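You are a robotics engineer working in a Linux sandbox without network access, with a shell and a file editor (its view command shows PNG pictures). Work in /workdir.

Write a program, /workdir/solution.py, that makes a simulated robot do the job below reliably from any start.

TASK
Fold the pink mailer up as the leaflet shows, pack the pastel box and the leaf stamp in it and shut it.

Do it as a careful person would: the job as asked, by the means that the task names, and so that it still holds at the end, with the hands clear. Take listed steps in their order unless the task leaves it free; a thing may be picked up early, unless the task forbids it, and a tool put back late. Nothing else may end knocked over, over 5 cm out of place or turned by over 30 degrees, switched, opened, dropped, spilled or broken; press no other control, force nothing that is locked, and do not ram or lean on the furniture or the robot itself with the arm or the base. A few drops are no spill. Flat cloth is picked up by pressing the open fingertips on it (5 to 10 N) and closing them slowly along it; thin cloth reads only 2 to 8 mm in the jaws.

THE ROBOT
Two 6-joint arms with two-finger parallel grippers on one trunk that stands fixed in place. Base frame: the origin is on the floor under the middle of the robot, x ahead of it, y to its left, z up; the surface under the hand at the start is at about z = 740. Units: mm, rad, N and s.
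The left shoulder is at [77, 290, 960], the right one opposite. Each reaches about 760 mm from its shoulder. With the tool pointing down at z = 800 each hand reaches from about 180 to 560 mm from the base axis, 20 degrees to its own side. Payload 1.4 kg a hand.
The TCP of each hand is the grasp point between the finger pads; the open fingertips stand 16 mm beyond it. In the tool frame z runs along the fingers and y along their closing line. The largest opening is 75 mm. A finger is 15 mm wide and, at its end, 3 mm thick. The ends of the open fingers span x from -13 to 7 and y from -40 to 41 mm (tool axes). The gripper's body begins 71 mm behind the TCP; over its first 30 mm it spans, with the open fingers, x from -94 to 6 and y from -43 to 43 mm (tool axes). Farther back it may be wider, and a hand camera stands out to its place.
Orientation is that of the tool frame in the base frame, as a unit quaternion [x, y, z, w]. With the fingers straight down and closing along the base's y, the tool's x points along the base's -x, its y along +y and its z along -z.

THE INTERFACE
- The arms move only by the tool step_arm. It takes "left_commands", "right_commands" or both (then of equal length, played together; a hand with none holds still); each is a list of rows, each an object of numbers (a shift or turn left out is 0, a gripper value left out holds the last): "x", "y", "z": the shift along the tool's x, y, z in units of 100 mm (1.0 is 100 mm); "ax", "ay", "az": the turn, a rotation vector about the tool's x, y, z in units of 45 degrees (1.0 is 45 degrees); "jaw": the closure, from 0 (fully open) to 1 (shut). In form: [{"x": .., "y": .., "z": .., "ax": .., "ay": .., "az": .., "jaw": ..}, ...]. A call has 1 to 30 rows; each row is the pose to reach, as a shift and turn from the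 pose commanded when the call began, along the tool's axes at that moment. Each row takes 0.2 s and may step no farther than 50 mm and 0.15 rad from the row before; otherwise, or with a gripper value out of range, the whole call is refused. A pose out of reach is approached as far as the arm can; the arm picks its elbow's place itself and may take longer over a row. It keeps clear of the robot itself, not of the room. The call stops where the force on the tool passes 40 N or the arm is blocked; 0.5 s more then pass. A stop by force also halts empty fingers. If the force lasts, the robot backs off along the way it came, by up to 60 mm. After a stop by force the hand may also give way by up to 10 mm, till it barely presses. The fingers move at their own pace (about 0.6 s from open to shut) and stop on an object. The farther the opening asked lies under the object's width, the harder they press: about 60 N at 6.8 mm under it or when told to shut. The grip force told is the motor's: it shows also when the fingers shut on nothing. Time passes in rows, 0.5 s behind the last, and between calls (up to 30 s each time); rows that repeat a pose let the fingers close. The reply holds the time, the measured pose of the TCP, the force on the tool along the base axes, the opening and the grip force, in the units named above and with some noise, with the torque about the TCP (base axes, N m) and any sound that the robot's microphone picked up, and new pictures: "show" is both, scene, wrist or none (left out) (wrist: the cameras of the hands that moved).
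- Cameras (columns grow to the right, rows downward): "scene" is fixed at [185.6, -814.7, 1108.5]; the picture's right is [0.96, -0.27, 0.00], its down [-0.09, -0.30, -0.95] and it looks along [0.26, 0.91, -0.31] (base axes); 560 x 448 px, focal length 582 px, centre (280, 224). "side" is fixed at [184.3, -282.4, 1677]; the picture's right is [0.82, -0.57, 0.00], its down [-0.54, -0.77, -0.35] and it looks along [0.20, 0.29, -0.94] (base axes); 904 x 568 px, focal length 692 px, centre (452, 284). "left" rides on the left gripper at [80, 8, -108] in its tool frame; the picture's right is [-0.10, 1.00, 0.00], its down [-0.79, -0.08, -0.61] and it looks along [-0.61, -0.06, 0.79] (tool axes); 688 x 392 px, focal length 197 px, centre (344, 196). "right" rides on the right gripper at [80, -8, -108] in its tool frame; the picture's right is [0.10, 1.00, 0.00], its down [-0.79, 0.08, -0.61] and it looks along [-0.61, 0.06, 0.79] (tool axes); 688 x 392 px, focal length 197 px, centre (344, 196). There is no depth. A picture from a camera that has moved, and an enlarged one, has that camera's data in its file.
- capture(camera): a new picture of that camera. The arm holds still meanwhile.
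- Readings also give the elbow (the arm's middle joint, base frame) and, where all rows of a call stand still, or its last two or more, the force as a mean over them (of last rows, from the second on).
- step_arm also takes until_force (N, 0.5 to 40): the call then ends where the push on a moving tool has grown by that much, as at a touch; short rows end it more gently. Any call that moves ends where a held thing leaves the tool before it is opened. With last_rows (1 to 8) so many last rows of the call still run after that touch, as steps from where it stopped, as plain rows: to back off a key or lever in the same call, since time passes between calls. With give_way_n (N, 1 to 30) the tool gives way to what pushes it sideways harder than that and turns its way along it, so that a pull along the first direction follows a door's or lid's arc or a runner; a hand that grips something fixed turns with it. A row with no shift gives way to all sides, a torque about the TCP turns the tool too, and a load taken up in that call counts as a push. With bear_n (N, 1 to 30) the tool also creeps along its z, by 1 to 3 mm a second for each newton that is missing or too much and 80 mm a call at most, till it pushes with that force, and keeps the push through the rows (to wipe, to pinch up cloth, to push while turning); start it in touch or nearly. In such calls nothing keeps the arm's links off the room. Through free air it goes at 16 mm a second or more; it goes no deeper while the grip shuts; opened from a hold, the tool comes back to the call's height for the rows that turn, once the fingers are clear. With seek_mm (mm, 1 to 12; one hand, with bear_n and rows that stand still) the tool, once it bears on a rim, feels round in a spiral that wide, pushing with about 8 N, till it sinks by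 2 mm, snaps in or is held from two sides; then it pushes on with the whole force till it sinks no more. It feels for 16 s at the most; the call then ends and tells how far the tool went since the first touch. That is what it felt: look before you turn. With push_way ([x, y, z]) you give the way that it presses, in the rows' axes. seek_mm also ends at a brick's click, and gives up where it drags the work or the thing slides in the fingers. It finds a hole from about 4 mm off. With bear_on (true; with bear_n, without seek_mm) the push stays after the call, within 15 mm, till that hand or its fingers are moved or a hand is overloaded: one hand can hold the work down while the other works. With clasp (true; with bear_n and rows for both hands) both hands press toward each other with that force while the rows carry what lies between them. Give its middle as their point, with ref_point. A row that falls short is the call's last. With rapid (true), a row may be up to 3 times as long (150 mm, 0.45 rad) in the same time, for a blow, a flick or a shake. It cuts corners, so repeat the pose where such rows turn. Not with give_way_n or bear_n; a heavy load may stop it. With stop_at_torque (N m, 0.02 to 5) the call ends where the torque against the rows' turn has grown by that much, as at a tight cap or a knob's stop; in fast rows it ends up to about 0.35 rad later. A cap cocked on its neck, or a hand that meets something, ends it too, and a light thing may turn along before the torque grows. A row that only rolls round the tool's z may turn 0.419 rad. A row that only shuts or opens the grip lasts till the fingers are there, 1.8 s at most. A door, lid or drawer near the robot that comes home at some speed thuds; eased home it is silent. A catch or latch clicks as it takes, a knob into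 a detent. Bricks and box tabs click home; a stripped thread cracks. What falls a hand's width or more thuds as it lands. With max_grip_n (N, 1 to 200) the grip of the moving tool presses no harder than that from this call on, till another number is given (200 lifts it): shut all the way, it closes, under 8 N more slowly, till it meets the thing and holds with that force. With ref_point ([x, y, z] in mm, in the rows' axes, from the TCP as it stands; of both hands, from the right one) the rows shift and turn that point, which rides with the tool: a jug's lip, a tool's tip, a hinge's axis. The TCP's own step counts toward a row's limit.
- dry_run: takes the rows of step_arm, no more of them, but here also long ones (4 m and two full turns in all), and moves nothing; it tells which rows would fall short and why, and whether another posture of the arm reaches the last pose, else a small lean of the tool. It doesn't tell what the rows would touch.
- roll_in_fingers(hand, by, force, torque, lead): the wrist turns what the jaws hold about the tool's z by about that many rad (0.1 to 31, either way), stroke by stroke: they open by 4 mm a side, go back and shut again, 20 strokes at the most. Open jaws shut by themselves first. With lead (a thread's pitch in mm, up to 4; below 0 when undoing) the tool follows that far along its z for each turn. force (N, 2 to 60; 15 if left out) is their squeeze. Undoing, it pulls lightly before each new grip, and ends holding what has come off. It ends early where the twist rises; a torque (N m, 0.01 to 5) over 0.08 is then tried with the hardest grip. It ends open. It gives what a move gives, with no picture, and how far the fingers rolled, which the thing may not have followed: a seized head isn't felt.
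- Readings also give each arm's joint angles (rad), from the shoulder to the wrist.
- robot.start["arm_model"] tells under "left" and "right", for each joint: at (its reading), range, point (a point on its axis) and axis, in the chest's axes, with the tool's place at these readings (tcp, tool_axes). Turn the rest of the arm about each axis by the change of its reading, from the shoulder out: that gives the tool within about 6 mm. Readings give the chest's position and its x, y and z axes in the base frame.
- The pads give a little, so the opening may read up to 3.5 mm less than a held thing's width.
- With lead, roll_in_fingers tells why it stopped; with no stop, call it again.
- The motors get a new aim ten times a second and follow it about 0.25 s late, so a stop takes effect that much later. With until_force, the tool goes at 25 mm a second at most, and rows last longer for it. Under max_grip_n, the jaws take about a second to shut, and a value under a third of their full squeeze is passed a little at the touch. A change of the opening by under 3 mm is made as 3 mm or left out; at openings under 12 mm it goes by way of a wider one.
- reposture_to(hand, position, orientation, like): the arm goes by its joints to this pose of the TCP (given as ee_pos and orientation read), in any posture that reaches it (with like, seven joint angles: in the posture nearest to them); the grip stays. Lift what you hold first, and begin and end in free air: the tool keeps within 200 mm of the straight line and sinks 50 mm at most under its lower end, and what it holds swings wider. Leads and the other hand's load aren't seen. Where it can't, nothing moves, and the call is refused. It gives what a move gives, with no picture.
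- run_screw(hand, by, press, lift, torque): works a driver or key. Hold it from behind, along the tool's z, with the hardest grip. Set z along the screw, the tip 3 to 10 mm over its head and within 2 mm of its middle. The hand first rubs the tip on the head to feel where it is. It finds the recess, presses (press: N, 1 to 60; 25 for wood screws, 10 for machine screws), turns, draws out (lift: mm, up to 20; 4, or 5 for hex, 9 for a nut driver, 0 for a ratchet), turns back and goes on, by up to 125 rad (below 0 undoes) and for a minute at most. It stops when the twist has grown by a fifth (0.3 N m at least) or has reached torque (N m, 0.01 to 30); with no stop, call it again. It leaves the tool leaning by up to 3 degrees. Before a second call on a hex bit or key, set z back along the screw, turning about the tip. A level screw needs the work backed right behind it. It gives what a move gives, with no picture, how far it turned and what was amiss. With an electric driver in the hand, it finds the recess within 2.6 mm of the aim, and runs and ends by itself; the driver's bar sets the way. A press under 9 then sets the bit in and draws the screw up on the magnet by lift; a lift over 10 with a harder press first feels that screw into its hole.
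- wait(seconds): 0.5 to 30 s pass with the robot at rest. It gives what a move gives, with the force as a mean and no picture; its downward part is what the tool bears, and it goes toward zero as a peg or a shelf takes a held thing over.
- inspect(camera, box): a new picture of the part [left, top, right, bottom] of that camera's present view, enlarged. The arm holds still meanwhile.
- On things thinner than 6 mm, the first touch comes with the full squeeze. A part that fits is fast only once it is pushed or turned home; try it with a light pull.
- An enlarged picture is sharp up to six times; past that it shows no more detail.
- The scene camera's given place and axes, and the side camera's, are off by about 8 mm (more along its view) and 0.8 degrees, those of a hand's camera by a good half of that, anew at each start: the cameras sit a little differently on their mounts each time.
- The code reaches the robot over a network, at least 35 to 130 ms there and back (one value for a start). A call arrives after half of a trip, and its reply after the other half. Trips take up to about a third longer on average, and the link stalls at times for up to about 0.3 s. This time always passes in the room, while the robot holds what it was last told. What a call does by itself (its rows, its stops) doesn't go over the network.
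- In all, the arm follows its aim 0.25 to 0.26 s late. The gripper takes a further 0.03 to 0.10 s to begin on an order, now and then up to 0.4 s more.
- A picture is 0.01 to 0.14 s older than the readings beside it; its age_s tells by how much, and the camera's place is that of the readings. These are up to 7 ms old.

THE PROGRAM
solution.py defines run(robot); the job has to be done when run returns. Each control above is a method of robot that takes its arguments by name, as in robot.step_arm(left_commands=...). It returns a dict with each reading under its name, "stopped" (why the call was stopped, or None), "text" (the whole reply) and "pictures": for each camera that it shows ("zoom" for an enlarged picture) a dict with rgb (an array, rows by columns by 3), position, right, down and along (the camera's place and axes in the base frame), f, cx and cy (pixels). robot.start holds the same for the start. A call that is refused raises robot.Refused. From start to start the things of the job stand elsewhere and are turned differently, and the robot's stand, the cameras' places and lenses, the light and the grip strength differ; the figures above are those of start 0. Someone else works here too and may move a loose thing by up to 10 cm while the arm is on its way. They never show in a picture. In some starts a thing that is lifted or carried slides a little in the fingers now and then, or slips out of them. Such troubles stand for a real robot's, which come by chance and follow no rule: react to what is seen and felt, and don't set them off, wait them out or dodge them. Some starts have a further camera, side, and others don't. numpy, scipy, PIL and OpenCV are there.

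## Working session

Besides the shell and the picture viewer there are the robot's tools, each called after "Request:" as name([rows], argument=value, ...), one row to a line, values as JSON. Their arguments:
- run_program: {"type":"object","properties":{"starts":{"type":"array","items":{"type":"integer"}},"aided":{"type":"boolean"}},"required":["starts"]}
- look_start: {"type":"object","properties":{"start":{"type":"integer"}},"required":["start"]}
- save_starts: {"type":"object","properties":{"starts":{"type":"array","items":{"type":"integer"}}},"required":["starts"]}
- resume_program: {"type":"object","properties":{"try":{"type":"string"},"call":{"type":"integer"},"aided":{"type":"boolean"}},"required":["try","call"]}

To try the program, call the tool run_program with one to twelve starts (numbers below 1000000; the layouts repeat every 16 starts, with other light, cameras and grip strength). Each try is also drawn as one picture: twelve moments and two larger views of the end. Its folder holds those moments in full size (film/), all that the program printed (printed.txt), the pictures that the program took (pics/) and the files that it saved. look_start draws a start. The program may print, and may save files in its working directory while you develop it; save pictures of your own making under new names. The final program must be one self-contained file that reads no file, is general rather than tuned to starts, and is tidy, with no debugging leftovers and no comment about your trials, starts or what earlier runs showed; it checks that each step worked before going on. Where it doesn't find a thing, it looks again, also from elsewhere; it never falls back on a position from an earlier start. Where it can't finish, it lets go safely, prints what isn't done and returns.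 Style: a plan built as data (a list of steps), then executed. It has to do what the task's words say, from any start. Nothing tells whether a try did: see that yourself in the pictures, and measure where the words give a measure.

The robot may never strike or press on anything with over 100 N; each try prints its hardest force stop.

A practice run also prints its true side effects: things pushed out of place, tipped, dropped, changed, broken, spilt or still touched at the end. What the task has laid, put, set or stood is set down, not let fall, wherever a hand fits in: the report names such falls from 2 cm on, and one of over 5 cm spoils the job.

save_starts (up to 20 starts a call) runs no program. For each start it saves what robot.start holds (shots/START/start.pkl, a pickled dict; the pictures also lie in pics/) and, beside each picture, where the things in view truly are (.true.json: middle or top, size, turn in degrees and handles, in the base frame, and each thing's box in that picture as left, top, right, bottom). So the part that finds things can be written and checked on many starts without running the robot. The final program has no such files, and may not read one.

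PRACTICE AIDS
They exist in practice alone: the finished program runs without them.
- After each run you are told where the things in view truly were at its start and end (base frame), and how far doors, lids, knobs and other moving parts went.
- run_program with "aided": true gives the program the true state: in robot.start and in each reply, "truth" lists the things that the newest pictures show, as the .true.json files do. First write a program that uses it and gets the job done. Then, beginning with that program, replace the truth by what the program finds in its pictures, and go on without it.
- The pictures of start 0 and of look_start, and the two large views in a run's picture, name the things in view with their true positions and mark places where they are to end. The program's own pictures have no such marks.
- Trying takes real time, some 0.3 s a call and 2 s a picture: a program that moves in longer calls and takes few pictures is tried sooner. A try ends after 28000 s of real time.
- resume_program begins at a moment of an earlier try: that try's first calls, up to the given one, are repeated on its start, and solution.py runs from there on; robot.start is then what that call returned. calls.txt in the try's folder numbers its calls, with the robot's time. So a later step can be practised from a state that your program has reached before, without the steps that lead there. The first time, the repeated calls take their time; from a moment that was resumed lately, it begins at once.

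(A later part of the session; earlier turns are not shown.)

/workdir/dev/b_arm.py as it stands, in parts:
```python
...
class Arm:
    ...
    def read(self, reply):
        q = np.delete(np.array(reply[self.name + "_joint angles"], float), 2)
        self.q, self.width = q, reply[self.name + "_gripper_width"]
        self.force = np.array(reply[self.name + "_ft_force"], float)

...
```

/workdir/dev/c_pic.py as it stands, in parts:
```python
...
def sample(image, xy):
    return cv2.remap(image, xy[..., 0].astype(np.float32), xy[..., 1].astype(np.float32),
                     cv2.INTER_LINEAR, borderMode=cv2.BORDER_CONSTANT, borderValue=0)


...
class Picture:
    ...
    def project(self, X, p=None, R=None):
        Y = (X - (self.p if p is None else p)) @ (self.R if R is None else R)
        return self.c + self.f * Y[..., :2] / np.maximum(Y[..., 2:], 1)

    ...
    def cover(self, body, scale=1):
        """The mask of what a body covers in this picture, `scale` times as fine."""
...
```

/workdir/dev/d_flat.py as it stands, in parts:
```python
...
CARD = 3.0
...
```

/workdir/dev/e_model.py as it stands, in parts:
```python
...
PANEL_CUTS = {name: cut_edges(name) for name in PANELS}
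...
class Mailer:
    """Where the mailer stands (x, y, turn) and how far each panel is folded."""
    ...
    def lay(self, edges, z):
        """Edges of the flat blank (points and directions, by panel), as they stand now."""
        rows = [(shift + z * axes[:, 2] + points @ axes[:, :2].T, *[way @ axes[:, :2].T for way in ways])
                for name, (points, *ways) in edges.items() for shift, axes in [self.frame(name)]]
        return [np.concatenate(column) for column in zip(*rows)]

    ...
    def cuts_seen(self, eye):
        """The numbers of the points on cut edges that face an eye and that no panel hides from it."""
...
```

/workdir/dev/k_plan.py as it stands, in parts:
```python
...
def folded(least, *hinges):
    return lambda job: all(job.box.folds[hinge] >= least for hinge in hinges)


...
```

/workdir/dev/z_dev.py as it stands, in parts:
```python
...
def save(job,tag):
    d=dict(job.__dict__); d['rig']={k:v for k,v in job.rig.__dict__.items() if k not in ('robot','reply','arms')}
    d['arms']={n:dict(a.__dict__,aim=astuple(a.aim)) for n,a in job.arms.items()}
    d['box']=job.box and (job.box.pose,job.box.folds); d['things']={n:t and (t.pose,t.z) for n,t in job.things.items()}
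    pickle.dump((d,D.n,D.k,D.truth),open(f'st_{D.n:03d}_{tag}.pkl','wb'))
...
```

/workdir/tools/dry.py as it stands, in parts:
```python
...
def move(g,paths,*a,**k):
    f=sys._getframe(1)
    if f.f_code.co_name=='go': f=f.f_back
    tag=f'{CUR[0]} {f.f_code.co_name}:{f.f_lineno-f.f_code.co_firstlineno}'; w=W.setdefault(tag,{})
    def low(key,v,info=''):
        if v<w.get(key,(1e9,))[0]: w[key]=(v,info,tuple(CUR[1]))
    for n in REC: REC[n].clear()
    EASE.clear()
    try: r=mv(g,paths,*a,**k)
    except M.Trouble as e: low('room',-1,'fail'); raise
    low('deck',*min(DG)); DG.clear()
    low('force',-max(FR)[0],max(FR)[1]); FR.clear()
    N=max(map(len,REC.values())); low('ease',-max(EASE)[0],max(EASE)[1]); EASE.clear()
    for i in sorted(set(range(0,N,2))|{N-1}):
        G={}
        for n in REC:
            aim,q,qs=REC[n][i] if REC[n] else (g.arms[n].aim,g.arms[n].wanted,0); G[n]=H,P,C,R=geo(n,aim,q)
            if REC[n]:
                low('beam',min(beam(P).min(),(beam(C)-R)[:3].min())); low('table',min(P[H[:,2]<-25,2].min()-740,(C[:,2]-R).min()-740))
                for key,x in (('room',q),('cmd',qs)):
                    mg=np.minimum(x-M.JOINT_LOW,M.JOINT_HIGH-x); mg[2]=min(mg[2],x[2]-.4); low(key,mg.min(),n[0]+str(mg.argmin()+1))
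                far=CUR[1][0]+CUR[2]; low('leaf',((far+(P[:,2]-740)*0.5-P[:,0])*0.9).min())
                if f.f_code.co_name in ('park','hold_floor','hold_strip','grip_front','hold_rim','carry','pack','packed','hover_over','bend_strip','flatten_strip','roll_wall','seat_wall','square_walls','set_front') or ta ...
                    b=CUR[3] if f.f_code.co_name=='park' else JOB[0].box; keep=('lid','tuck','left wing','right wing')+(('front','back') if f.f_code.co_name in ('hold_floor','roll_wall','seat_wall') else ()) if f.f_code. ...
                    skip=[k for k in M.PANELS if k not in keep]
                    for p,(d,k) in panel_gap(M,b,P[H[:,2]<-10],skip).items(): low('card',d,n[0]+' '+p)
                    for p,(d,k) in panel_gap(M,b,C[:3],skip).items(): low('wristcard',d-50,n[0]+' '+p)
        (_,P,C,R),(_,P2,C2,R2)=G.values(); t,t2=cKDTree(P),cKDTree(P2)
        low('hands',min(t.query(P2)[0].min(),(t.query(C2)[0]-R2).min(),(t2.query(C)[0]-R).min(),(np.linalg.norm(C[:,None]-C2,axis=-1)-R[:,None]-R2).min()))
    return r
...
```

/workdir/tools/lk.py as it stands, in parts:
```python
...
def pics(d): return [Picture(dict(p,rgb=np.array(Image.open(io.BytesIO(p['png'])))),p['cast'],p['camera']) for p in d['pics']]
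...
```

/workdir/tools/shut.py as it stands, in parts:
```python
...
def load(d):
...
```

```bash
cd /workdir; grep -h "TEXT stopped" runs/*/log.txt | sed 's/^\[[0-9]*\] //; s/[0-9]\+/N/g' | cut -c1-200 | sort | uniq -c | sort -rn | head -20; cat runs/089_start185/printed.txt | tail -5; for s in 165 185; do echo == $s; sed -n '/STEP 15/,$p' runs/089_start$s/log.txt | grep -A60 "STEP 16" | cut -c1-170 | head -48; done
```

```text
     11 TEXT stopped in row N (right hand): the arm was blocked (hand on something outside); the commanded pose is now the measured one
     10 TEXT stopped in row N (left hand): the force on the tool passed its limit at N N (the readings are from after the stop); the commanded pose is now the measured one
      7 TEXT stopped in row N (right hand): the force on the tool passed its limit at N N (the readings are from after the stop); the commanded pose is now the measured one
      7 TEXT stopped in row N (left hand): the arm was blocked (hand on something outside); the commanded pose is now the measured one
      5 TEXT stopped in row N (left hand): the held thing left the tool; the commanded pose is now the measured one
      4 TEXT stopped in row N (right hand): the held thing left the tool; the commanded pose is now the measured one
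      2 TEXT stopped in row N (left hand): the force on the tool passed its limit at N N (the readings are from after the stop) (hand on the other arm); the commanded pose is now the measured one
      1 TEXT stopped in row N (right hand): the arm was blocked; the commanded pose is now the measured one
      1 TEXT stopped in row N (right hand): the arm was blocked (hand on the other arm); the commanded pose is now the measured one
      1 TEXT stopped in row N (left hand): the arm was blocked; the commanded pose is now the measured one
      1 TEXT stopped in row N (left hand): the arm was blocked (hand on the other arm); the commanded pose is now the measured one
      1 TEXT stopped (right hand): the force on the tool passed its limit at N N (the readings are from after the stop); the commanded pose is now the measured one
shut the lid: stopped in row 1 (right hand): the held thing left the tool; the commanded pose is now the measured one
== 165
[507]1517s STEP 16 shut the lid
[508]   hold_rim 4  | L 12,83,79 m 0,0,2 f 0,0,0
[509]   hold_rim 5  | L 11,84,63 m -1,2,-5 f 0,0,-13 F17
[510]   shut_lid 20  | R 101,-34,185 m -1,1,-1 f 0,0,0 w75.0
[511]   shut_lid 21 T=69 | R 101,-35,127 m 0,0,2 f 1,0,-1 w75.0
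[512]   shut_lid 23 L=15 T=66 | R 30,27,134 m -4,-8,-4 f -2,1,1 w75.0
[513]   shut_lid 25 L=9 T=111 | R 31,33,138 m 33,-2,16 f -5,2,-7 w52.2
[514]   shut_lid 26 L=26 T=116 | R 16,31,133 m 9,-3,11 f 2,1,-4 w51.2
[515]   shut_lid 27 L=44 | R 0,31,121 m 15,-4,25 f 5,2,-9 w51.0
[516]   shut_lid 28 L=49 | R -2,31,116 m 24,-6,38 f 4,3,-12 w50.8
[517]   shut_lid 29 L=85 T=56 | R -18,33,69 m 6,-2,3 f -1,1,-9 w54.5
[519]   shut_lid 31 F=91 L=53 | R -39,-149,132 m 1,1,1 f 0,0,-1 w54.5
[521]   let_go 7  | L 10,83,77 m -2,1,0 f 1,-1,0
[525] LOOK 414,1,0 err [10.1  6.3  1. ] L=53+1 T=57-4 lt=94-18 li=85+9 rbe=90-4 ri=86+3 4s
[525]1586s STEP 16 shut the lid
[526]   hold_rim 4  | L 12,83,80 m 0,0,2 f 1,-1,0
[527]   hold_rim 5  | L 11,84,63 m -1,2,-5 f 0,0,-13 F18
[528]   shut_lid 20  | R -7,-36,174 m -1,-1,-2 f 0,0,0 w75.0
[529]   shut_lid 21 L=56 T=64 | R -7,-34,115 m -1,1,0 f 0,0,-1 w75.0
[530]   shut_lid 23 L=53 | R 21,33,130 m -12,-2,-6 f 0,0,0 w75.0
[531]   shut_lid 25  | R -16,34,113 m -10,0,-4 f 0,0,-1 w51.0
[532]   shut_lid 26 B=89 L=62 T=97 | R -12,32,106 m -10,-3,-8 f 4,0,-1 w31.8
[533]   shut_lid 27 L=74 T=88 | R -24,35,92 m -4,0,4 f 7,1,-5 w35.0
[534]   shut_lid 28  | R -26,36,90 m -9,1,5 f 10,2,-8 w35.0
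[535]   shut_lid 29 L405,-17,770,90,0 P407,4,752,90,0 M406,-5,0,0 B=91 L=86 T=53 | R -27,32,68 m -1,-3,4 f 1,1,-10 w53.8
[537]   shut_lid 31 L=53 T=56 | R -40,-150,132 m 0,0,2 f 0,0,-2 w54.0
[539]   let_go 7  | L 8,83,75 m -4,1,-2 f 2,-1,0
[543] LOOK 417,1,1 err [11.1  5.6  1.1] L=53+1 T=56-4 lt=94-18 li=85+9 rbe=90-4 4s
[543]1655s STEP 16 shut the lid
[544]   hold_rim 4  | L 12,83,79 m 0,0,2 f 1,-1,0
[545]   hold_rim 5  | L 12,85,63 m 0,2,-5 f 0,0,-13 F17
[546]   shut_lid 20  | R -8,-37,172 m -1,-2,-4 f -1,0,2 w75.0
[547]   shut_lid 21 L=56 T=63 | R -6,-35,115 m 1,0,1 f 0,0,0 w75.0
[548]   shut_lid 23 L=53 | R 19,33,131 m -14,-2,-5 f 0,0,-1 w75.0
[549]   shut_lid 25  | R -16,34,114 m -10,0,-3 f 0,0,-1 w51.0
[550]   shut_lid 26 B=89 L=62 T=97 | R -15,31,105 m -11,-4,-9 f 5,1,-2 w29.8
[551]   shut_lid 27 L=73 T=88 | R -25,34,92 m -4,-2,5 f 8,2,-6 w33.0
[552]   shut_lid 28  | R -28,35,89 m -9,-1,7 f 11,2,-9 w33.2
[553]   shut_lid 29 L407,-17,770,91,0 P409,3,752,91,0 M408,-6,1,0 B=91 L=86 T=55 | R -26,33,68 m -2,-2,4 f 1,1,-8 w54.8
[555]   shut_lid 31 L=53 | R -38,-150,132 m 2,0,2 f 0,0,-2 w54.8
[557]   let_go 7  | L 13,83,76 m 1,0,0 f 0,0,0
[558]   park 11 ri=88 | L -22,200,131 m -1,0,1 f 0,0,-1
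[561] LOOK 419,0,2 err [10.7  6.1  0.8] L=53+1 T=56-4 lt=94-18 li=85+9 rbe=90-4 3s
[561] END FAILED 16 not done
[565] FINAL M408,-6,1,0 P409,3,752,91,0 L407,-17,770,91,0 li=85 lt=94 lo=90 lbe=90 rfe=90 lfe=90 lw=99 F=91 rt=92 ri=88 ro=90 B=91 L=53 T=56 rbe=90 rw=94
== 185
[497]1485s STEP 16 shut the lid
[498]   hold_rim 4  | L 10,82,77 m -2,0,-1 f 0,1,0
[499]   hold_rim 5  | L 11,83,62 m -1,1,-6 f 1,0,-13 F19
[500]   shut_lid 20  | R 109,-35,180 m 1,0,-1 f 0,0,0 w75.1
[501]   shut_lid 21  | R 108,-34,120 m 0,1,2 f 1,0,-1 w75.1
[502]   shut_lid 23 L=14 | R 32,29,135 m -3,-6,-2 f -1,1,0 w75.1
[503]   shut_lid 25 L=45 | R -8,35,120 m -4,0,1 f -1,0,-3 w47.0
[504]   shut_lid 26 L=48 T=114 | R -3,32,114 m -3,-3,-2 f 2,0,-1 w31.8
[505] TEXT stopped in row 1 (right hand): the held thing left the tool; the commanded pose is now the measured one
[505]   shut_lid 27 T=118 | R -4,32,115 m 15,-3,31 f -2,7,29 w29.2
[505] TROUBLE stopped in row 1 (right hand): the held thing left the tool; the commanded pose is now the measured one
[507]   park 11 L371,-206,770,95,0 P371,-189,752,94,0 M375,-196,4,0 L=43 T=74 | R -22,-198,133 m 6,1,3 f -1,0,-1
[514] LOOK failed 25
[517] LOOK 372,-206,3 err [-2.7 -9.8 -1. ] L=42+1 T=74+10 lfe=89-5 li=85+4 rfe=89-5 rbe=89-3 rw=94+4 ri=86+3 4s
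[517]1543s STEP 16 draw the mailer to its workplace
[518]   grip_front 7 L384,-247,770,93,0 P385,-230,752,92,0 M389,-237,3,0 L=37 lt=95 lw=99 | L -41,32,65 m 11,-12,23 f 0,-2,-6 w27.0
[519]   grip_front 8 L382,-247,770,95,0 P383,-230,752,94,0 lw=94 | L -38,31,65 m 13,-13,23 f 0,-1,-4 w1.9
[520]   drag_mailer 7 L362,-52,770,91,0 P364,-36,752,91,0 M370,-43,0,0 L=23 | L -41,230,63 m 12,-23,21 f 0,2,-3 w1.9
[521]   let_go 4 L365,-53,770,89,0 P368,-36,752,89,0 M374,-44,-2,0 | L -41,23,63 m 11,-21,21 f 0,2,-4 w23.7
[522]   park 11 L352,-26,770,87,0 P356,-10,752,87,0 M361,-17,-4,0 | L -24,199,129 m 1,-1,-1 f 0,1,1
[525] LOOK failed 25
[528] LOOK failed 120
[533] LOOK 363,-26,-6 err [ 2.2 -9.4 -1.9] F=89-0 B=91-5 L=22+8 T=74+10 lfe=89-5 lt=95-3 li=84+4 rfe=89-5 rbe=89-3 rw=94+4 3s
[533]1588s STEP 16 draw the mailer to its workplace
[534]   grip_front 7 L364,-71,770,84,0 P368,-55,752,84,0 M374,-64,-7,0 | L -32,31,66 m 20,-13,24 f 0,-2,-8 w27.0
[535]   grip_front 8 L366,-70,770,86,0 P370,-54,752,85,0 M376,-63,-6,0 | L -32,29,63 m 20,-15,21 f -1,0,-5 w1.9
[536]   drag_mailer 7 L364,-47,772,92,2 P367,-31,754,91,2 M375,-39,0,2 | L -45,47,62 m 19,-17,20 f -1,2,-2 w1.9
[537]   let_go 4 L366,-47,770,91,0 P369,-31,752,90,0 M377,-39,-1,0 | L -38,26,61 m 13,-18,19 f -1,2,-3 w23.7
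[538]   park 11 L354,-23,770,89,0 P358,-7,752,88,0 M365,-15,-4,0 | L -25,199,129 m 0,-1,-1 f 0,1,2 w0.7
[539]   park 11 L=21 | R -24,-200,130 m 1,0,0 f 0,0,-1
[542] LOOK 367,-23,-5 err [ 2.2 -8.5 -1.1] F=90-0 T=73+9 lfe=89-5 lt=95-3 li=85+4 rfe=89-5 rbe=89-3 2s
[542]1608s STEP 16 draw the mailer to its workplace
[543]   grip_front 7 L362,-66,770,82,0 P367,-51,752,81,0 M373,-60,-10,0 L=23 T=77 | L -32,31,63 m 19,-13,21 f 0,-2,-7 w25.2
[544]   grip_front 8 L369,-65,770,90,0 P374,-49,752,89,0 M381,-58,-5,0 T=74 | L -32,30,63 m 19,-14,21 f 0,-1,-6 w1.9
[545]   drag_mailer 7 L365,-46,773,95,3 P369,-30,755,94,3 M378,-38,0,3 | L -47,45,62 m 20,-17,20 f -2,3,-1 w1.9
[546]   let_go 4 L367,-46,770,94,0 P370,-30,752,93,0 M378,-37,-1,0 | L -38,26,61 m 14,-18,19 f -1,2,-3 w23.7
[547]   park 11 L356,-22,770,93,0 P360,-7,752,91,0 M368,-14,-2,0 L=22 | L -25,199,129 m 0,-1,-1 f 0,0,1
[550] LOOK 371,-23,-3 err [ 2.5 -9.1 -1.4] F=90+0 T=74+4 lfe=89-5 lt=95-3 li=84+4 rfe=89-5 rbe=89-3 4s
[550]1629s STEP 16 shut the lid
[551]   hold_rim 4  | L 11,82,77 m -1,0,0 f 0,0,0
[552]   hold_rim 5  | L 10,83,62 m -2,1,-6 f 1,0,-13
[553]   shut_lid 20  | R 29,-36,198 m -1,-1,-1 f 0,0,0 w75.1
[554]   shut_lid 21  | R 30,-34,137 m 0,1,0 f 1,0,-1 w75.1
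[555]   shut_lid 23 L=23 | R 22,32,133 m -10,-3,-4 f 0,0,0 w75.1
[556]   shut_lid 25 L=51 | R -15,35,115 m -8,0,-2 f 0,0,-2 w46.2
[557]   shut_lid 26 L=52 T=113 | R -7,32,112 m -3,-3,-3 f 3,1,-2 w31.4
[558]   shut_lid 27 L=66 T=115 | R -14,32,92 m 7,-3,5 f 2,1,-3 w34.4
[559]   shut_lid 28 L=70 T=113 | R -18,33,88 m 8,-4,4 f 0,0,-1 w34.4
```

```bash
cd /workdir; grep -n "lw=\|rw=" runs/089_start165/log.txt | cut -c1-150 | tail -14; for d in runs/089_start*; do echo "== $d"; grep -A9 "STEP 16 shut" $d/log.txt | head -11 | grep "shut_lid 2[35-9]" | cut -c8-110; done
```

```text
77:[208]   raise_front 17 M458,0,-2,4 lo=4 lbe=4 lfe=-5 lw=2 F=119 | L -58,58,5 m -12,10,0 f 6,-3,-10 w2.2 F18
205:[372]   seat_wall 26 lw=1 | L -24,41,102 m 1,1,2 f 0,-1,-2
212:[383]   fold_wing 13 M407,-5,-1,0 lw=167 L=-4 | L 45,44,106 m 3,3,4 f 3,-2,-2
213:[384]   fold_wing 14 lw=94 L=-2 | L 12,163,130 m -2,0,-1 f 0,0,0
215:[390] LOOK 418,1,0 err [10.7  6.2  1.2] L=-2-2 lw=94-49 lt=93-17 li=86+8 rbe=89-4 ri=86+3 3s
220:[395]   fold_wing 13 lw=169 L=-4 | L 44,44,106 m 3,3,3 f 3,-2,-2
221:[396]   fold_wing 14 lw=100 L=-2 | L 12,163,134 m -2,0,0 f 0,0,0
223:[402] LOOK 419,2,0 err [10.8  6.6  0.7] L=-2-2 lw=100-2 lo=90-4 lt=93-17 li=86+8 rbe=89-4 ri=86+3 3s
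228:[407]   fold_wing 13 L=-4 rw=168 | R 45,-40,107 m 5,1,4 f -1,-2,2
229:[408]   fold_wing 14 L=-2 rw=95 | R 14,-161,133 m 0,1,-1 f 0,-1,1
231:[414] LOOK 421,1,-1 err [11.   5.9  1.4] L=-2-0 lt=93-17 li=86+8 rbe=89-4 rw=95+1 3s
342:[565] FINAL M408,-6,1,0 P409,3,752,91,0 L407,-17,770,91,0 li=85 lt=94 lo=90 lbe=90 rfe=90 lfe=90 lw=99 F=91 rt=92 ri=88 ro=90 B=91 L=53 T=56 rbe=9
== runs/089_start165
 shut_lid 23 L=15 T=66 | R 30,27,134 m -4,-8,-4 f -2,1,1 w75.0
 shut_lid 25 L=9 T=111 | R 31,33,138 m 33,-2,16 f -5,2,-7 w52.2
 shut_lid 26 L=26 T=116 | R 16,31,133 m 9,-3,11 f 2,1,-4 w51.2
 shut_lid 27 L=44 | R 0,31,121 m 15,-4,25 f 5,2,-9 w51.0
 shut_lid 28 L=49 | R -2,31,116 m 24,-6,38 f 4,3,-12 w50.8
== runs/089_start167
 shut_lid 23 L=16 | R 30,27,134 m -4,-8,-3 f -1,1,0 w74.9
 shut_lid 25 L=44 | R -7,30,120 m -2,-5,1 f -2,0,-2 w48.0
 shut_lid 26 L=51 T=112 | R -6,29,113 m -4,-6,-2 f 3,1,-2 w30.2
 shut_lid 27 L=68 T=110 | R -15,29,91 m 4,-5,3 f 2,0,-2 w34.6
 shut_lid 28  | R -17,30,89 m 5,-9,3 f 1,1,-2 w34.6
== runs/089_start176
 shut_lid 23 L=14 | R 31,28,135 m -4,-6,-3 f -1,1,0 w74.8
 shut_lid 25 L=46 | R -10,32,119 m -6,-3,0 f -1,1,-2 w48.4
 shut_lid 26 L=48 T=114 | R -4,31,115 m -4,-4,-1 f 3,1,-3 w30.2
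 shut_lid 27 L=65 T=118 | R -13,31,94 m 7,-4,5 f 2,1,-2 w33.3
 shut_lid 28 L=70 T=114 | R -17,32,88 m 6,-5,3 f 1,0,-2 w33.6
== runs/089_start180
== runs/089_start183
 shut_lid 23 L=14 | R 34,28,135 m -4,-6,-3 f -1,1,0 w75.0
 shut_lid 25 L=48 T=75 | R -10,33,117 m -9,-2,-2 f 0,0,-2 w43.4
 shut_lid 26 rt=93 T=118 | R -2,31,114 m -3,-4,-3 f 2,0,-2 w29.1
 shut_lid 27 L=65 | R -11,32,94 m 7,-3,5 f 2,0,-3 w33.2
 shut_lid 28 L=69 T=116 | R -16,32,89 m 7,-4,2 f 1,0,-3 w33.2
== runs/089_start184
 shut_lid 23 L=15 | R 31,27,135 m -4,-8,-2 f -1,1,0 w75.1
 shut_lid 25 L=46 | R -10,31,119 m -6,-4,1 f -1,0,-2 w48.1
 shut_lid 26 L=48 T=116 | R -3,30,116 m -2,-5,0 f 2,0,-2 w30.7
 shut_lid 27 L=64 | R -13,30,95 m 7,-5,6 f 1,1,-2 w34.2
 shut_lid 28 L=70 T=112 | R -17,31,88 m 7,-8,3 f 2,1,-3 w34.2
== runs/089_start185
 shut_lid 23 L=14 | R 32,29,135 m -3,-6,-2 f -1,1,0 w75.1
 shut_lid 25 L=45 | R -8,35,120 m -4,0,1 f -1,0,-3 w47.0
 shut_lid 26 L=48 T=114 | R -3,32,114 m -3,-3,-2 f 2,0,-1 w31.8
 shut_lid 27 T=118 | R -4,32,115 m 15,-3,31 f -2,7,29 w29.2
== runs/089_start188
 shut_lid 23 L=14 | R 32,29,135 m -5,-6,-3 f -1,1,0 w74.9
 shut_lid 25 L=44 | R -7,34,121 m -5,-1,1 f -1,0,-3 w47.6
 shut_lid 26 L=47 T=119 | R -1,32,116 m -2,-3,-1 f 3,0,-2 w29.6
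 shut_lid 27 L=61 | R -11,33,99 m 7,-2,9 f 3,1,-4 w33.1
 shut_lid 28 L=67 T=116 | R -14,33,93 m 9,-2,9 f 1,1,-3 w33.5
== runs/089_start190
 shut_lid 23 L=15 T=72 | R 31,28,135 m -2,-7,-2 f -2,1,1 w74.9
 shut_lid 25 L=48 | R -9,34,116 m -3,-1,-2 f -1,0,-1 w47.6
 shut_lid 26 L=52 T=114 | R -7,30,110 m -4,-5,-4 f 2,0,0 w30.4
 shut_lid 27 L=68 | R -15,31,91 m 5,-4,4 f 2,1,-2 w34.6
 shut_lid 28 L=70 T=111 | R -17,31,88 m 7,-6,3 f 1,0,-1 w34.6
== runs/089_start197
 shut_lid 23 L=13 T=72 | R 32,28,133 m -5,-7,-4 f -1,1,0 w75.0
 shut_lid 25 L=43 | R -6,35,120 m -4,-1,0 f -1,0,-3 w48.1
 shut_lid 26 lw=96 L=45 T=121 | R -1,32,118 m -1,-3,1 f 2,0,-3 w29.8
 shut_lid 27 L=62 | R -10,32,99 m 8,-2,9 f 2,0,-3 w34.4
 shut_lid 28 M412,-5,-1,0 L=68 T=117 | R -14,34,91 m 9,-3,8 f 0,0,-2 w34.6
== runs/089_start199
 shut_lid 23 L=14 T=72 | R 31,27,134 m -4,-8,-3 f -1,1,0 w74.8
 shut_lid 25 L=46 | R -7,33,116 m -3,-2,-3 f -1,0,-1 w47.4
 shut_lid 26 T=118 | R -3,31,114 m -2,-4,-2 f 2,1,-1 w29.1
 shut_lid 27 L=63 T=120 | R -11,31,96 m 8,-4,7 f 2,1,-3 w33.1
 shut_lid 28 L=69 T=116 | R -16,32,89 m 10,-6,5 f 0,1,-2 w33.1
== runs/089_start215
 shut_lid 23 rt=93 L=14 | R 32,29,135 m -5,-6,-2 f -1,1,0 w74.9
 shut_lid 25 L=46 | R -7,33,117 m -5,-2,-2 f -1,0,-1 w45.6
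 shut_lid 26 L=48 T=116 | R -2,30,114 m -3,-5,-3 f 2,0,-1 w30.0
 shut_lid 27 L=61 T=124 | R -9,31,97 m 10,-3,8 f 1,0,-3 w32.6
 shut_lid 28 L=67 T=121 | R -14,32,91 m 12,-5,7 f 0,1,-2 w32.6
```

```bash
cd /workdir; cat dev/e_model.py | sed -n 95,185p; ls tools; grep -h "LOOK" runs/08[0-9]_*/log.txt | grep -o "[lr]w=[0-9-]*[+-][0-9]*" | awk -F'[=]' '{print $2}' | sed 's/\([0-9]\)\([+-]\)/\1 \2/' | awk '$1>80 && ($2<-9||$2>15){bad++; print} $1>80{n++} END{print bad, n}' | tail
```

```text
    def lay(self, edges, z):
        """Edges of the flat blank (points and directions, by panel), as they stand now."""
        rows = [(shift + z * axes[:, 2] + points @ axes[:, :2].T, *[way @ axes[:, :2].T for way in ways])
                for name, (points, *ways) in edges.items() for shift, axes in [self.frame(name)]]
        return [np.concatenate(column) for column in zip(*rows)]

    def edges(self):
        """Points and directions: first the middles of the cut edges, then the rims of both faces."""
        return [np.concatenate(column) for column in zip(
            self.lay(PANEL_CUTS, CARD / 2), self.lay(PANEL_EDGES, 0.3), self.lay(PANEL_EDGES, CARD - 0.3))]

    def cuts_seen(self, eye):
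        """The numbers of the points on cut edges that face an eye and that no panel hides from it."""
        X, _, out = self.lay(PANEL_CUTS, CARD / 2)
        index = np.flatnonzero((unit(eye - X) * out).sum(1) > 0.35)
        for name in PANELS:
            shift, axes = self.frame(name)
            a, b = ((p - shift) @ axes - CARD / 2 * UP for p in (X[index] + out[index], eye))
            crossing = a + (b - a) * (a[:, 2] / (a[:, 2] - b[2] + 1e-9))[:, None]
            index = index[~((a[:, 2] * b[2] < -1) & on_panel(name, crossing[:, :2]))]
        return index


def between(hinge, low, high, step=10):
    return [{hinge: angle} for angle in range(low, high + 1, step)]


def hangs_on(name, hinges):
    return name is not None and (name in hinges or hangs_on(PANELS[name][0], hinges))


def search_pose(pictures, box, loose, reach):
    """The pose within `reach` at which most of the panels that don't hang on a `loose` hinge are
    seen as pink."""
    points = np.concatenate([
        [box.local(box.at(*(0.9 * point + 0.1 * PANELS[name][3].mean(0)), CARD / 2, name)) for point in points[::3]]
        for name, (points, _) in PANEL_EDGES.items() if not hangs_on(name, loose)])
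    best = box.pose
    for span, turn, count in ((reach, min(reach / 2, 36), 21), (reach / 7, 4, 9)):
        steps = np.linspace(-1, 1, count)
        shifts = np.stack(np.meshgrid(steps, steps, [0.0]), -1).reshape(-1, 3) * span
        scored = []
        for angle in best[2] + turn * steps[::2]:
            X = (points @ rz(angle * DEG).T + vec(*best[:2], TABLE))[None] + shifts[:, None]
            score = sum(sample(p.pink - 2 * p.green.astype(np.float32), np.clip(p.project(X), -9, 3000)).mean(1)
                        for p in pictures) / len(pictures)
            score -= 2e-4 * (np.linalg.norm(shifts[:, :2] + best[:2] - box.pose[:2], axis=1) + abs(angle - box.pose[2]))
            scored.append((score.max(), *(best[:2] + shifts[score.argmax(), :2]), angle))
        best = vec(*max(scored)[1:])
    return best


def mismatch(pictures, box):
    """How badly a state of the mailer fits the pictures; only differences count."""
    total = 0.0
    for p in pictures:
        mask = p.cover(box) > 0
        pixel = (np.linalg.norm(box.origin - p.p) / p.f) ** 2
        total += pixel * (0.2 * mask.sum() + 0.8 * p.green[mask].sum() - 1.2 * p.pink[mask].sum())
        xy = np.clip(p.project(box.lay(PANEL_CUTS, CARD / 2)[0]), -9, 3000)[None]
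        pale = cv2.dilate(p.pale, np.ones((3, 3))).clip(0, 0.7) - 0.2 * p.near_card
        total -= 30 * sample(pale, xy)[0, box.cuts_seen(p.p)].sum()
    return total / len(pictures)


def fit_mailer(pictures, box, choices, reach):
    """The mailer's state from pictures, starting from `box`. `choices` holds lists of folds, of
    each of which one is the case. Gives None unless the result fits well."""
    def refine(box, spreads):
        names = list(spreads)

        def make(x):
            return Mailer(x[:3], box.folds | dict(zip(names, x[3:])))
        x, agree = fit_outline(pictures, make, np.r_[box.pose, [box.folds[n] for n in names]],
                               np.r_[20, 20, 10, list(spreads.values())])
        return make(x), agree

    loose = {name for options in choices for name in options[0]}
    box = Mailer(search_pose(pictures, box, loose, reach), box.folds)
    for _ in range(2 if choices else 1):
        for options in choices:
            box = min((box.folded(folds) for folds in [{}, *options]), key=lambda other: (
                mismatch(pictures, other) + 0.6 * sum(abs(other.folds[n] - box.folds[n]) for n in options[0])))
        box, agree = refine(box, {n: 6.0 if n in loose else 2.0 for n, angle in box.folds.items()
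                                  if n in loose or hangs_on(n, {k for k, a in box.folds.items() if abs(a) > 5})})
    inside = [(p, cv2.erode(p.cover(box), np.ones((5, 5))) > 0) for p in pictures]
    pink, green = (sum(getattr(p, colour)[mask].sum() for p, mask in inside) for colour in ("pink", "green"))
    return box if agree > 60 and green < 0.05 * pink else None


carve.py
dry.py
ear.py
ed.py
geo.py
layouts.py
lib.py
lk.py
mont.py
opt.py
pp.py
rect.py
shape.py
sheet.py
show.py
shut.py
shut2.py
shut3.py
shut4.py
shut5.py
starts.py
summ.py
tab.py
94 -49
1 337
```

```bash
cd /workdir; cat tools/lk.py; cat tools/lib.py
```

```text
"""lk.py show file | lk.py eval glob : re-run looks offline"""
import sys,pickle,io,time,glob
exec(open('/workdir/tools/lib.py').read())
from PIL import Image
def ints(x): return ','.join(f'{v:.0f}' for v in x).replace('-0','0')
def short(n): return {'front':'F','back':'B','lid':'L','tuck':'T'}.get(n) or n[0]+{'front ear':'fe','back ear':'be','outer wall':'o','wall top':'t','inner wall':'i','wing':'w'}[n.split(' ',1)[1]]
def pics(d): return [Picture(dict(p,rgb=np.array(Image.open(io.BytesIO(p['png'])))),p['cast'],p['camera']) for p in d['pics']]
def draw(P,bodies,half=190,out=560,centre=None):
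    c=centre if centre is not None else bodies[0][0].at(0,0,50); x,y=P.project(c); q=half*P.f/np.linalg.norm(c-P.p)
    if P.camera!='scene': q*=1.05
    k=out/(2*q); A=np.array([[k,0,-k*(x-q)],[0,k,-k*(y-q*0.8)]]); im=cv2.warpAffine(P.rgb,A,(out,int(out*0.8)),flags=cv2.INTER_CUBIC)
    for b,col in bodies:
        if col is None: continue
        for shift,axes,o,h in b.slabs():
            xy=P.project(shift+o@axes[:,:2].T+h/2*axes[:,2])@A[:,:2].T+A[:,2]
            cv2.polylines(im,[np.int32(np.clip(xy,-3000,3000)*8)],True,col,1,cv2.LINE_AA,3)
    return im
def report(d,r):
    T=d['truth']
    if r is None: return 'FAILED'
    if 'M' not in T: return ' '.join(f'{short(k)}={v:.0f}' for k,v in r.folds.items() if any(k in c[0] for c in d['choices']))
    return ' '.join([str(np.round(r.pose-T['M'][:3],1))]+[f'{short(k)}={T[k]:.0f}{v-T[k]:+.0f}' for k,v in r.folds.items() if k in T and abs(v-T[k])>2.5])
def one(f):
    d=pickle.load(open(f,'rb')); t=time.time(); r=fit_mailer(pics(d),Mailer(*d['box']),d['choices'],d['reach'])
    return f"{f[5:-4].replace('_start','s').replace('/look','')} {report(d,r)} {time.time()-t:.0f}s"
if __name__=='__main__':
    if sys.argv[1]=='show':
        rows=[]
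        for f in sys.argv[3:]:
            d=pickle.load(open(f,'rb')); PP=pics(d); r=fit_mailer(PP,Mailer(*d['box']),d['choices'],d['reach']); print(report(d,r))
            b=r or Mailer(*d['box']); row=[]
            for mode in sys.argv[2]:
                row=[draw(P,[(b,(0,0,255) if mode=='o' else None)],out=520) for P in PP]
                rows.append(np.hstack(row+[row[0]*0]*(3-len(row))))
        Image.fromarray(np.vstack(rows)).save('/workdir/v/a.png')
    else:
        from multiprocessing import Pool
        F=sorted(f for g in sys.argv[2:] for f in glob.glob(g))
        with Pool(2) as p: print('\n'.join(p.map(one,F,1)))
import glob
exec(''.join(open(f).read() for f in sorted(glob.glob('/workdir/dev/[a-y]_*.py'))))
np.set_printoptions(precision=2, suppress=True, linewidth=200)
```

```bash
cd /workdir; python3 tools/lk.py show po runs/089_start165/look_390.pkl
```

```text
[10.7  6.2  1.2] lw=94-49 lt=93-17 li=86+8 rbe=89-4 ri=86+3
```

View /workdir/v/a.png

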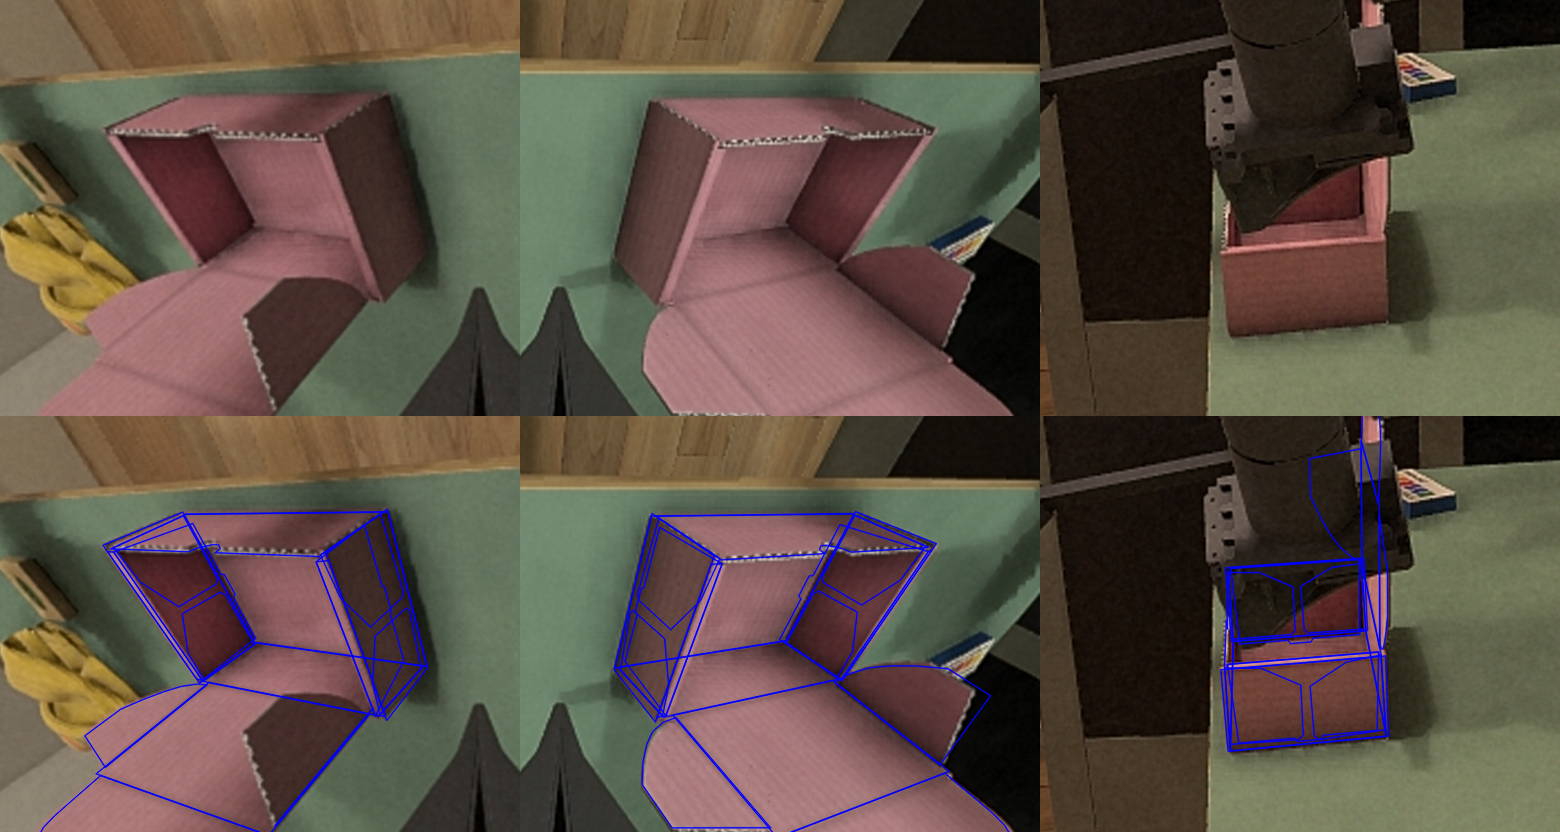

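```bash
cd /workdir; cat > /tmp/m1.py <<'E'
import sys; sys.argv=['x','none']
exec(open('/workdir/tools/lk.py').read().split("if __name__")[0])
d=pickle.load(open('/workdir/runs/089_start165/look_390.pkl','rb')); PP=pics(d); b=Mailer(*d['got'])
def parts(p,box):
    mask = p.cover(box) > 0
    pixel = (np.linalg.norm(box.origin - p.p) / p.f) ** 2
    a=pixel * (0.2 * mask.sum() + 0.8 * p.green[mask].sum() - 1.2 * p.pink[mask].sum())
    xy = np.clip(p.project(box.lay(PANEL_CUTS, CARD / 2)[0]), -9, 3000)[None]
    pale = cv2.dilate(p.pale, np.ones((3, 3))).clip(0, 0.7) - 0.2 * p.near_card
    return a,-30 * sample(pale, xy)[0, box.cuts_seen(p.p)].sum()
base=np.array([parts(p,b.folded({'left wing':95})) for p in PP])
for a in range(-15,106,15): print(a,(np.array([parts(p,b.folded({'left wing':a})) for p in PP])-base).round().ravel())
Image.fromarray(np.hstack([np.dstack([p.pink*255,p.green*255,p.pale*255]).clip(0,255).astype('uint8')[:392] for p in PP[:2]])).save('/workdir/v/a.png')
E
python3 /tmp/m1.py; sed -n 1,75p dev/c_pic.py
```

```text
-15 [6074.  168. 3519.   10. -633.    0.]
0 [5226.  167. 2316.   10. -588.    0.]
15 [3914.  165. 1273.   10. -424.    0.]
30 [2060.  164.  368.   10. -276.    0.]
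45 [   0.  175.  -98.   10. -156.    0.]
60 [  0. 189. -46.  10. -58.   0.]
75 [  0. 150.  32.  10.  -8.   0.]
90 [ 0.  1.  4. 12.  4.  0.]
105 [  0.  88. 195.  22. -21.  -1.]
# ----------------------------------------------------------------------------------------------
# Pictures
# ----------------------------------------------------------------------------------------------
PINK, GREEN = vec(0.35, 0.0), vec(-0.13, -0.21)     # log(R/G), log(B/G) in neutral light


def sample(image, xy):
    return cv2.remap(image, xy[..., 0].astype(np.float32), xy[..., 1].astype(np.float32),
                     cv2.INTER_LINEAR, borderMode=cv2.BORDER_CONSTANT, borderValue=0)


def chroma(rgb):
    logs = np.log(rgb + 4)
    return logs[..., [0, 2]] - logs[..., 1:2]


def colour_cast(rgb):
    """The shift of chroma that best explains a picture as pink card on the green top."""
    smooth = cv2.GaussianBlur(rgb.astype(np.float32), (0, 0), 1.2)
    ab = chroma(smooth)[(smooth.max(-1) > 50) & (smooth.max(-1) < 245)]
    counts = np.histogram2d(ab[:, 0], ab[:, 1], 200, [[-1, 1], [-1, 1]])[0].astype(np.float32)
    counts = cv2.GaussianBlur(counts, (0, 0), 1.5)
    shifts = np.stack(np.meshgrid(np.arange(-0.2, 0.3, 0.005), np.arange(-0.2, 0.2, 0.005)), -1)
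    score = np.prod([sample(counts, (shifts + c)[..., ::-1] * 100 + 99.5) + 1
                     for c in (PINK, GREEN)], axis=0)
    return shifts.reshape(-1, 2)[score.argmax()]


class Picture:
    """A picture with its camera's pose, masks of what is pink card and green top, and a map of the
    thin pale lines that are the card's cut edges."""

    def __init__(self, data, cast, camera):
        self.camera, self.rgb, self.joints = camera, data["rgb"], None
        self.p = np.array(data["position"], float)
        U, _, V = np.linalg.svd(np.array([data["right"], data["down"], data["along"]], float).T)
        self.R, self.f, self.c = U @ V, data["f"], vec(data["cx"], data["cy"]) - 0.5
        self.smooth = cv2.GaussianBlur(self.rgb.astype(np.float32), (0, 0), 0.7)
        self.smooth *= np.exp(-vec(cast[0], 0, cast[1])).astype(np.float32)
        self.ab, self.light = chroma(self.smooth), self.smooth.max(-1)
        a, b = self.ab[..., 0], self.ab[..., 1]
        self.pink = (a > 0.2) & (a < 0.8) & (np.abs(b) < 0.14) & (self.light > 35)
        self.green = (a < -0.02) & (a > -0.3) & (b < -0.09) & (b > -0.35) & (self.light > 20)
        self.ground = self.pink | self.green
        self.near_card = cv2.dilate(self.pink.astype(np.float32), np.ones((7, 7))) * (self.light > 45)
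        dip = cv2.morphologyEx(np.hypot(a, b), cv2.MORPH_BLACKHAT, np.ones((5, 5)))
        self.pale = cv2.GaussianBlur(np.clip(dip / 0.12 - 0.3, 0, 1.5) * self.near_card, (0, 0), 1.0)

    def project(self, X, p=None, R=None):
        Y = (X - (self.p if p is None else p)) @ (self.R if R is None else R)
        return self.c + self.f * Y[..., :2] / np.maximum(Y[..., 2:], 1)

    def on_plane(self, xy, z):
        rays = np.concatenate([(xy - self.c) / self.f, np.ones(xy.shape[:-1] + (1,))], -1) @ self.R.T
        return self.p + rays * ((z - self.p[2]) / rays[..., 2:])

    def from_above(self, image, corner, size, step, z):
        """`image` laid on the plane at height z: rows go along x and columns along y."""
        x, y = np.meshgrid(corner[0] + step * np.arange(size[0]),
                           corner[1] + step * np.arange(size[1]), indexing="ij")
        X = np.stack([x, y, np.full_like(x, z, float)], -1)
        xy = np.where(((X - self.p) @ self.R[:, 2] > 5)[..., None], self.project(X), -9)
        return sample(image.astype(np.float32), np.clip(xy, -9, 3000))

    def rims(self, xy, normal, reach, card=True):
        """Along each normal, the offset (px) of the nearest step from pink card out to the green
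        top, or else from anything else out to either of them."""
        t = np.arange(-reach - 3, reach + 3.01, 0.5)
        line = np.clip(xy[:, None] + normal[:, None] * t[None, :, None], -9, 3000)
        if card:
            inner, outer, level = self.pink, self.green, self.smooth[..., 0] - 1.05 * self.smooth[..., 1]
        else:
            inner, outer = ~self.ground, self.ground
            level = cv2.GaussianBlur(inner.astype(np.float32), (0, 0), 1.0)
        inner, outer, level = (sample(m.astype(np.float32), line) for m in (inner, outer, level))
```

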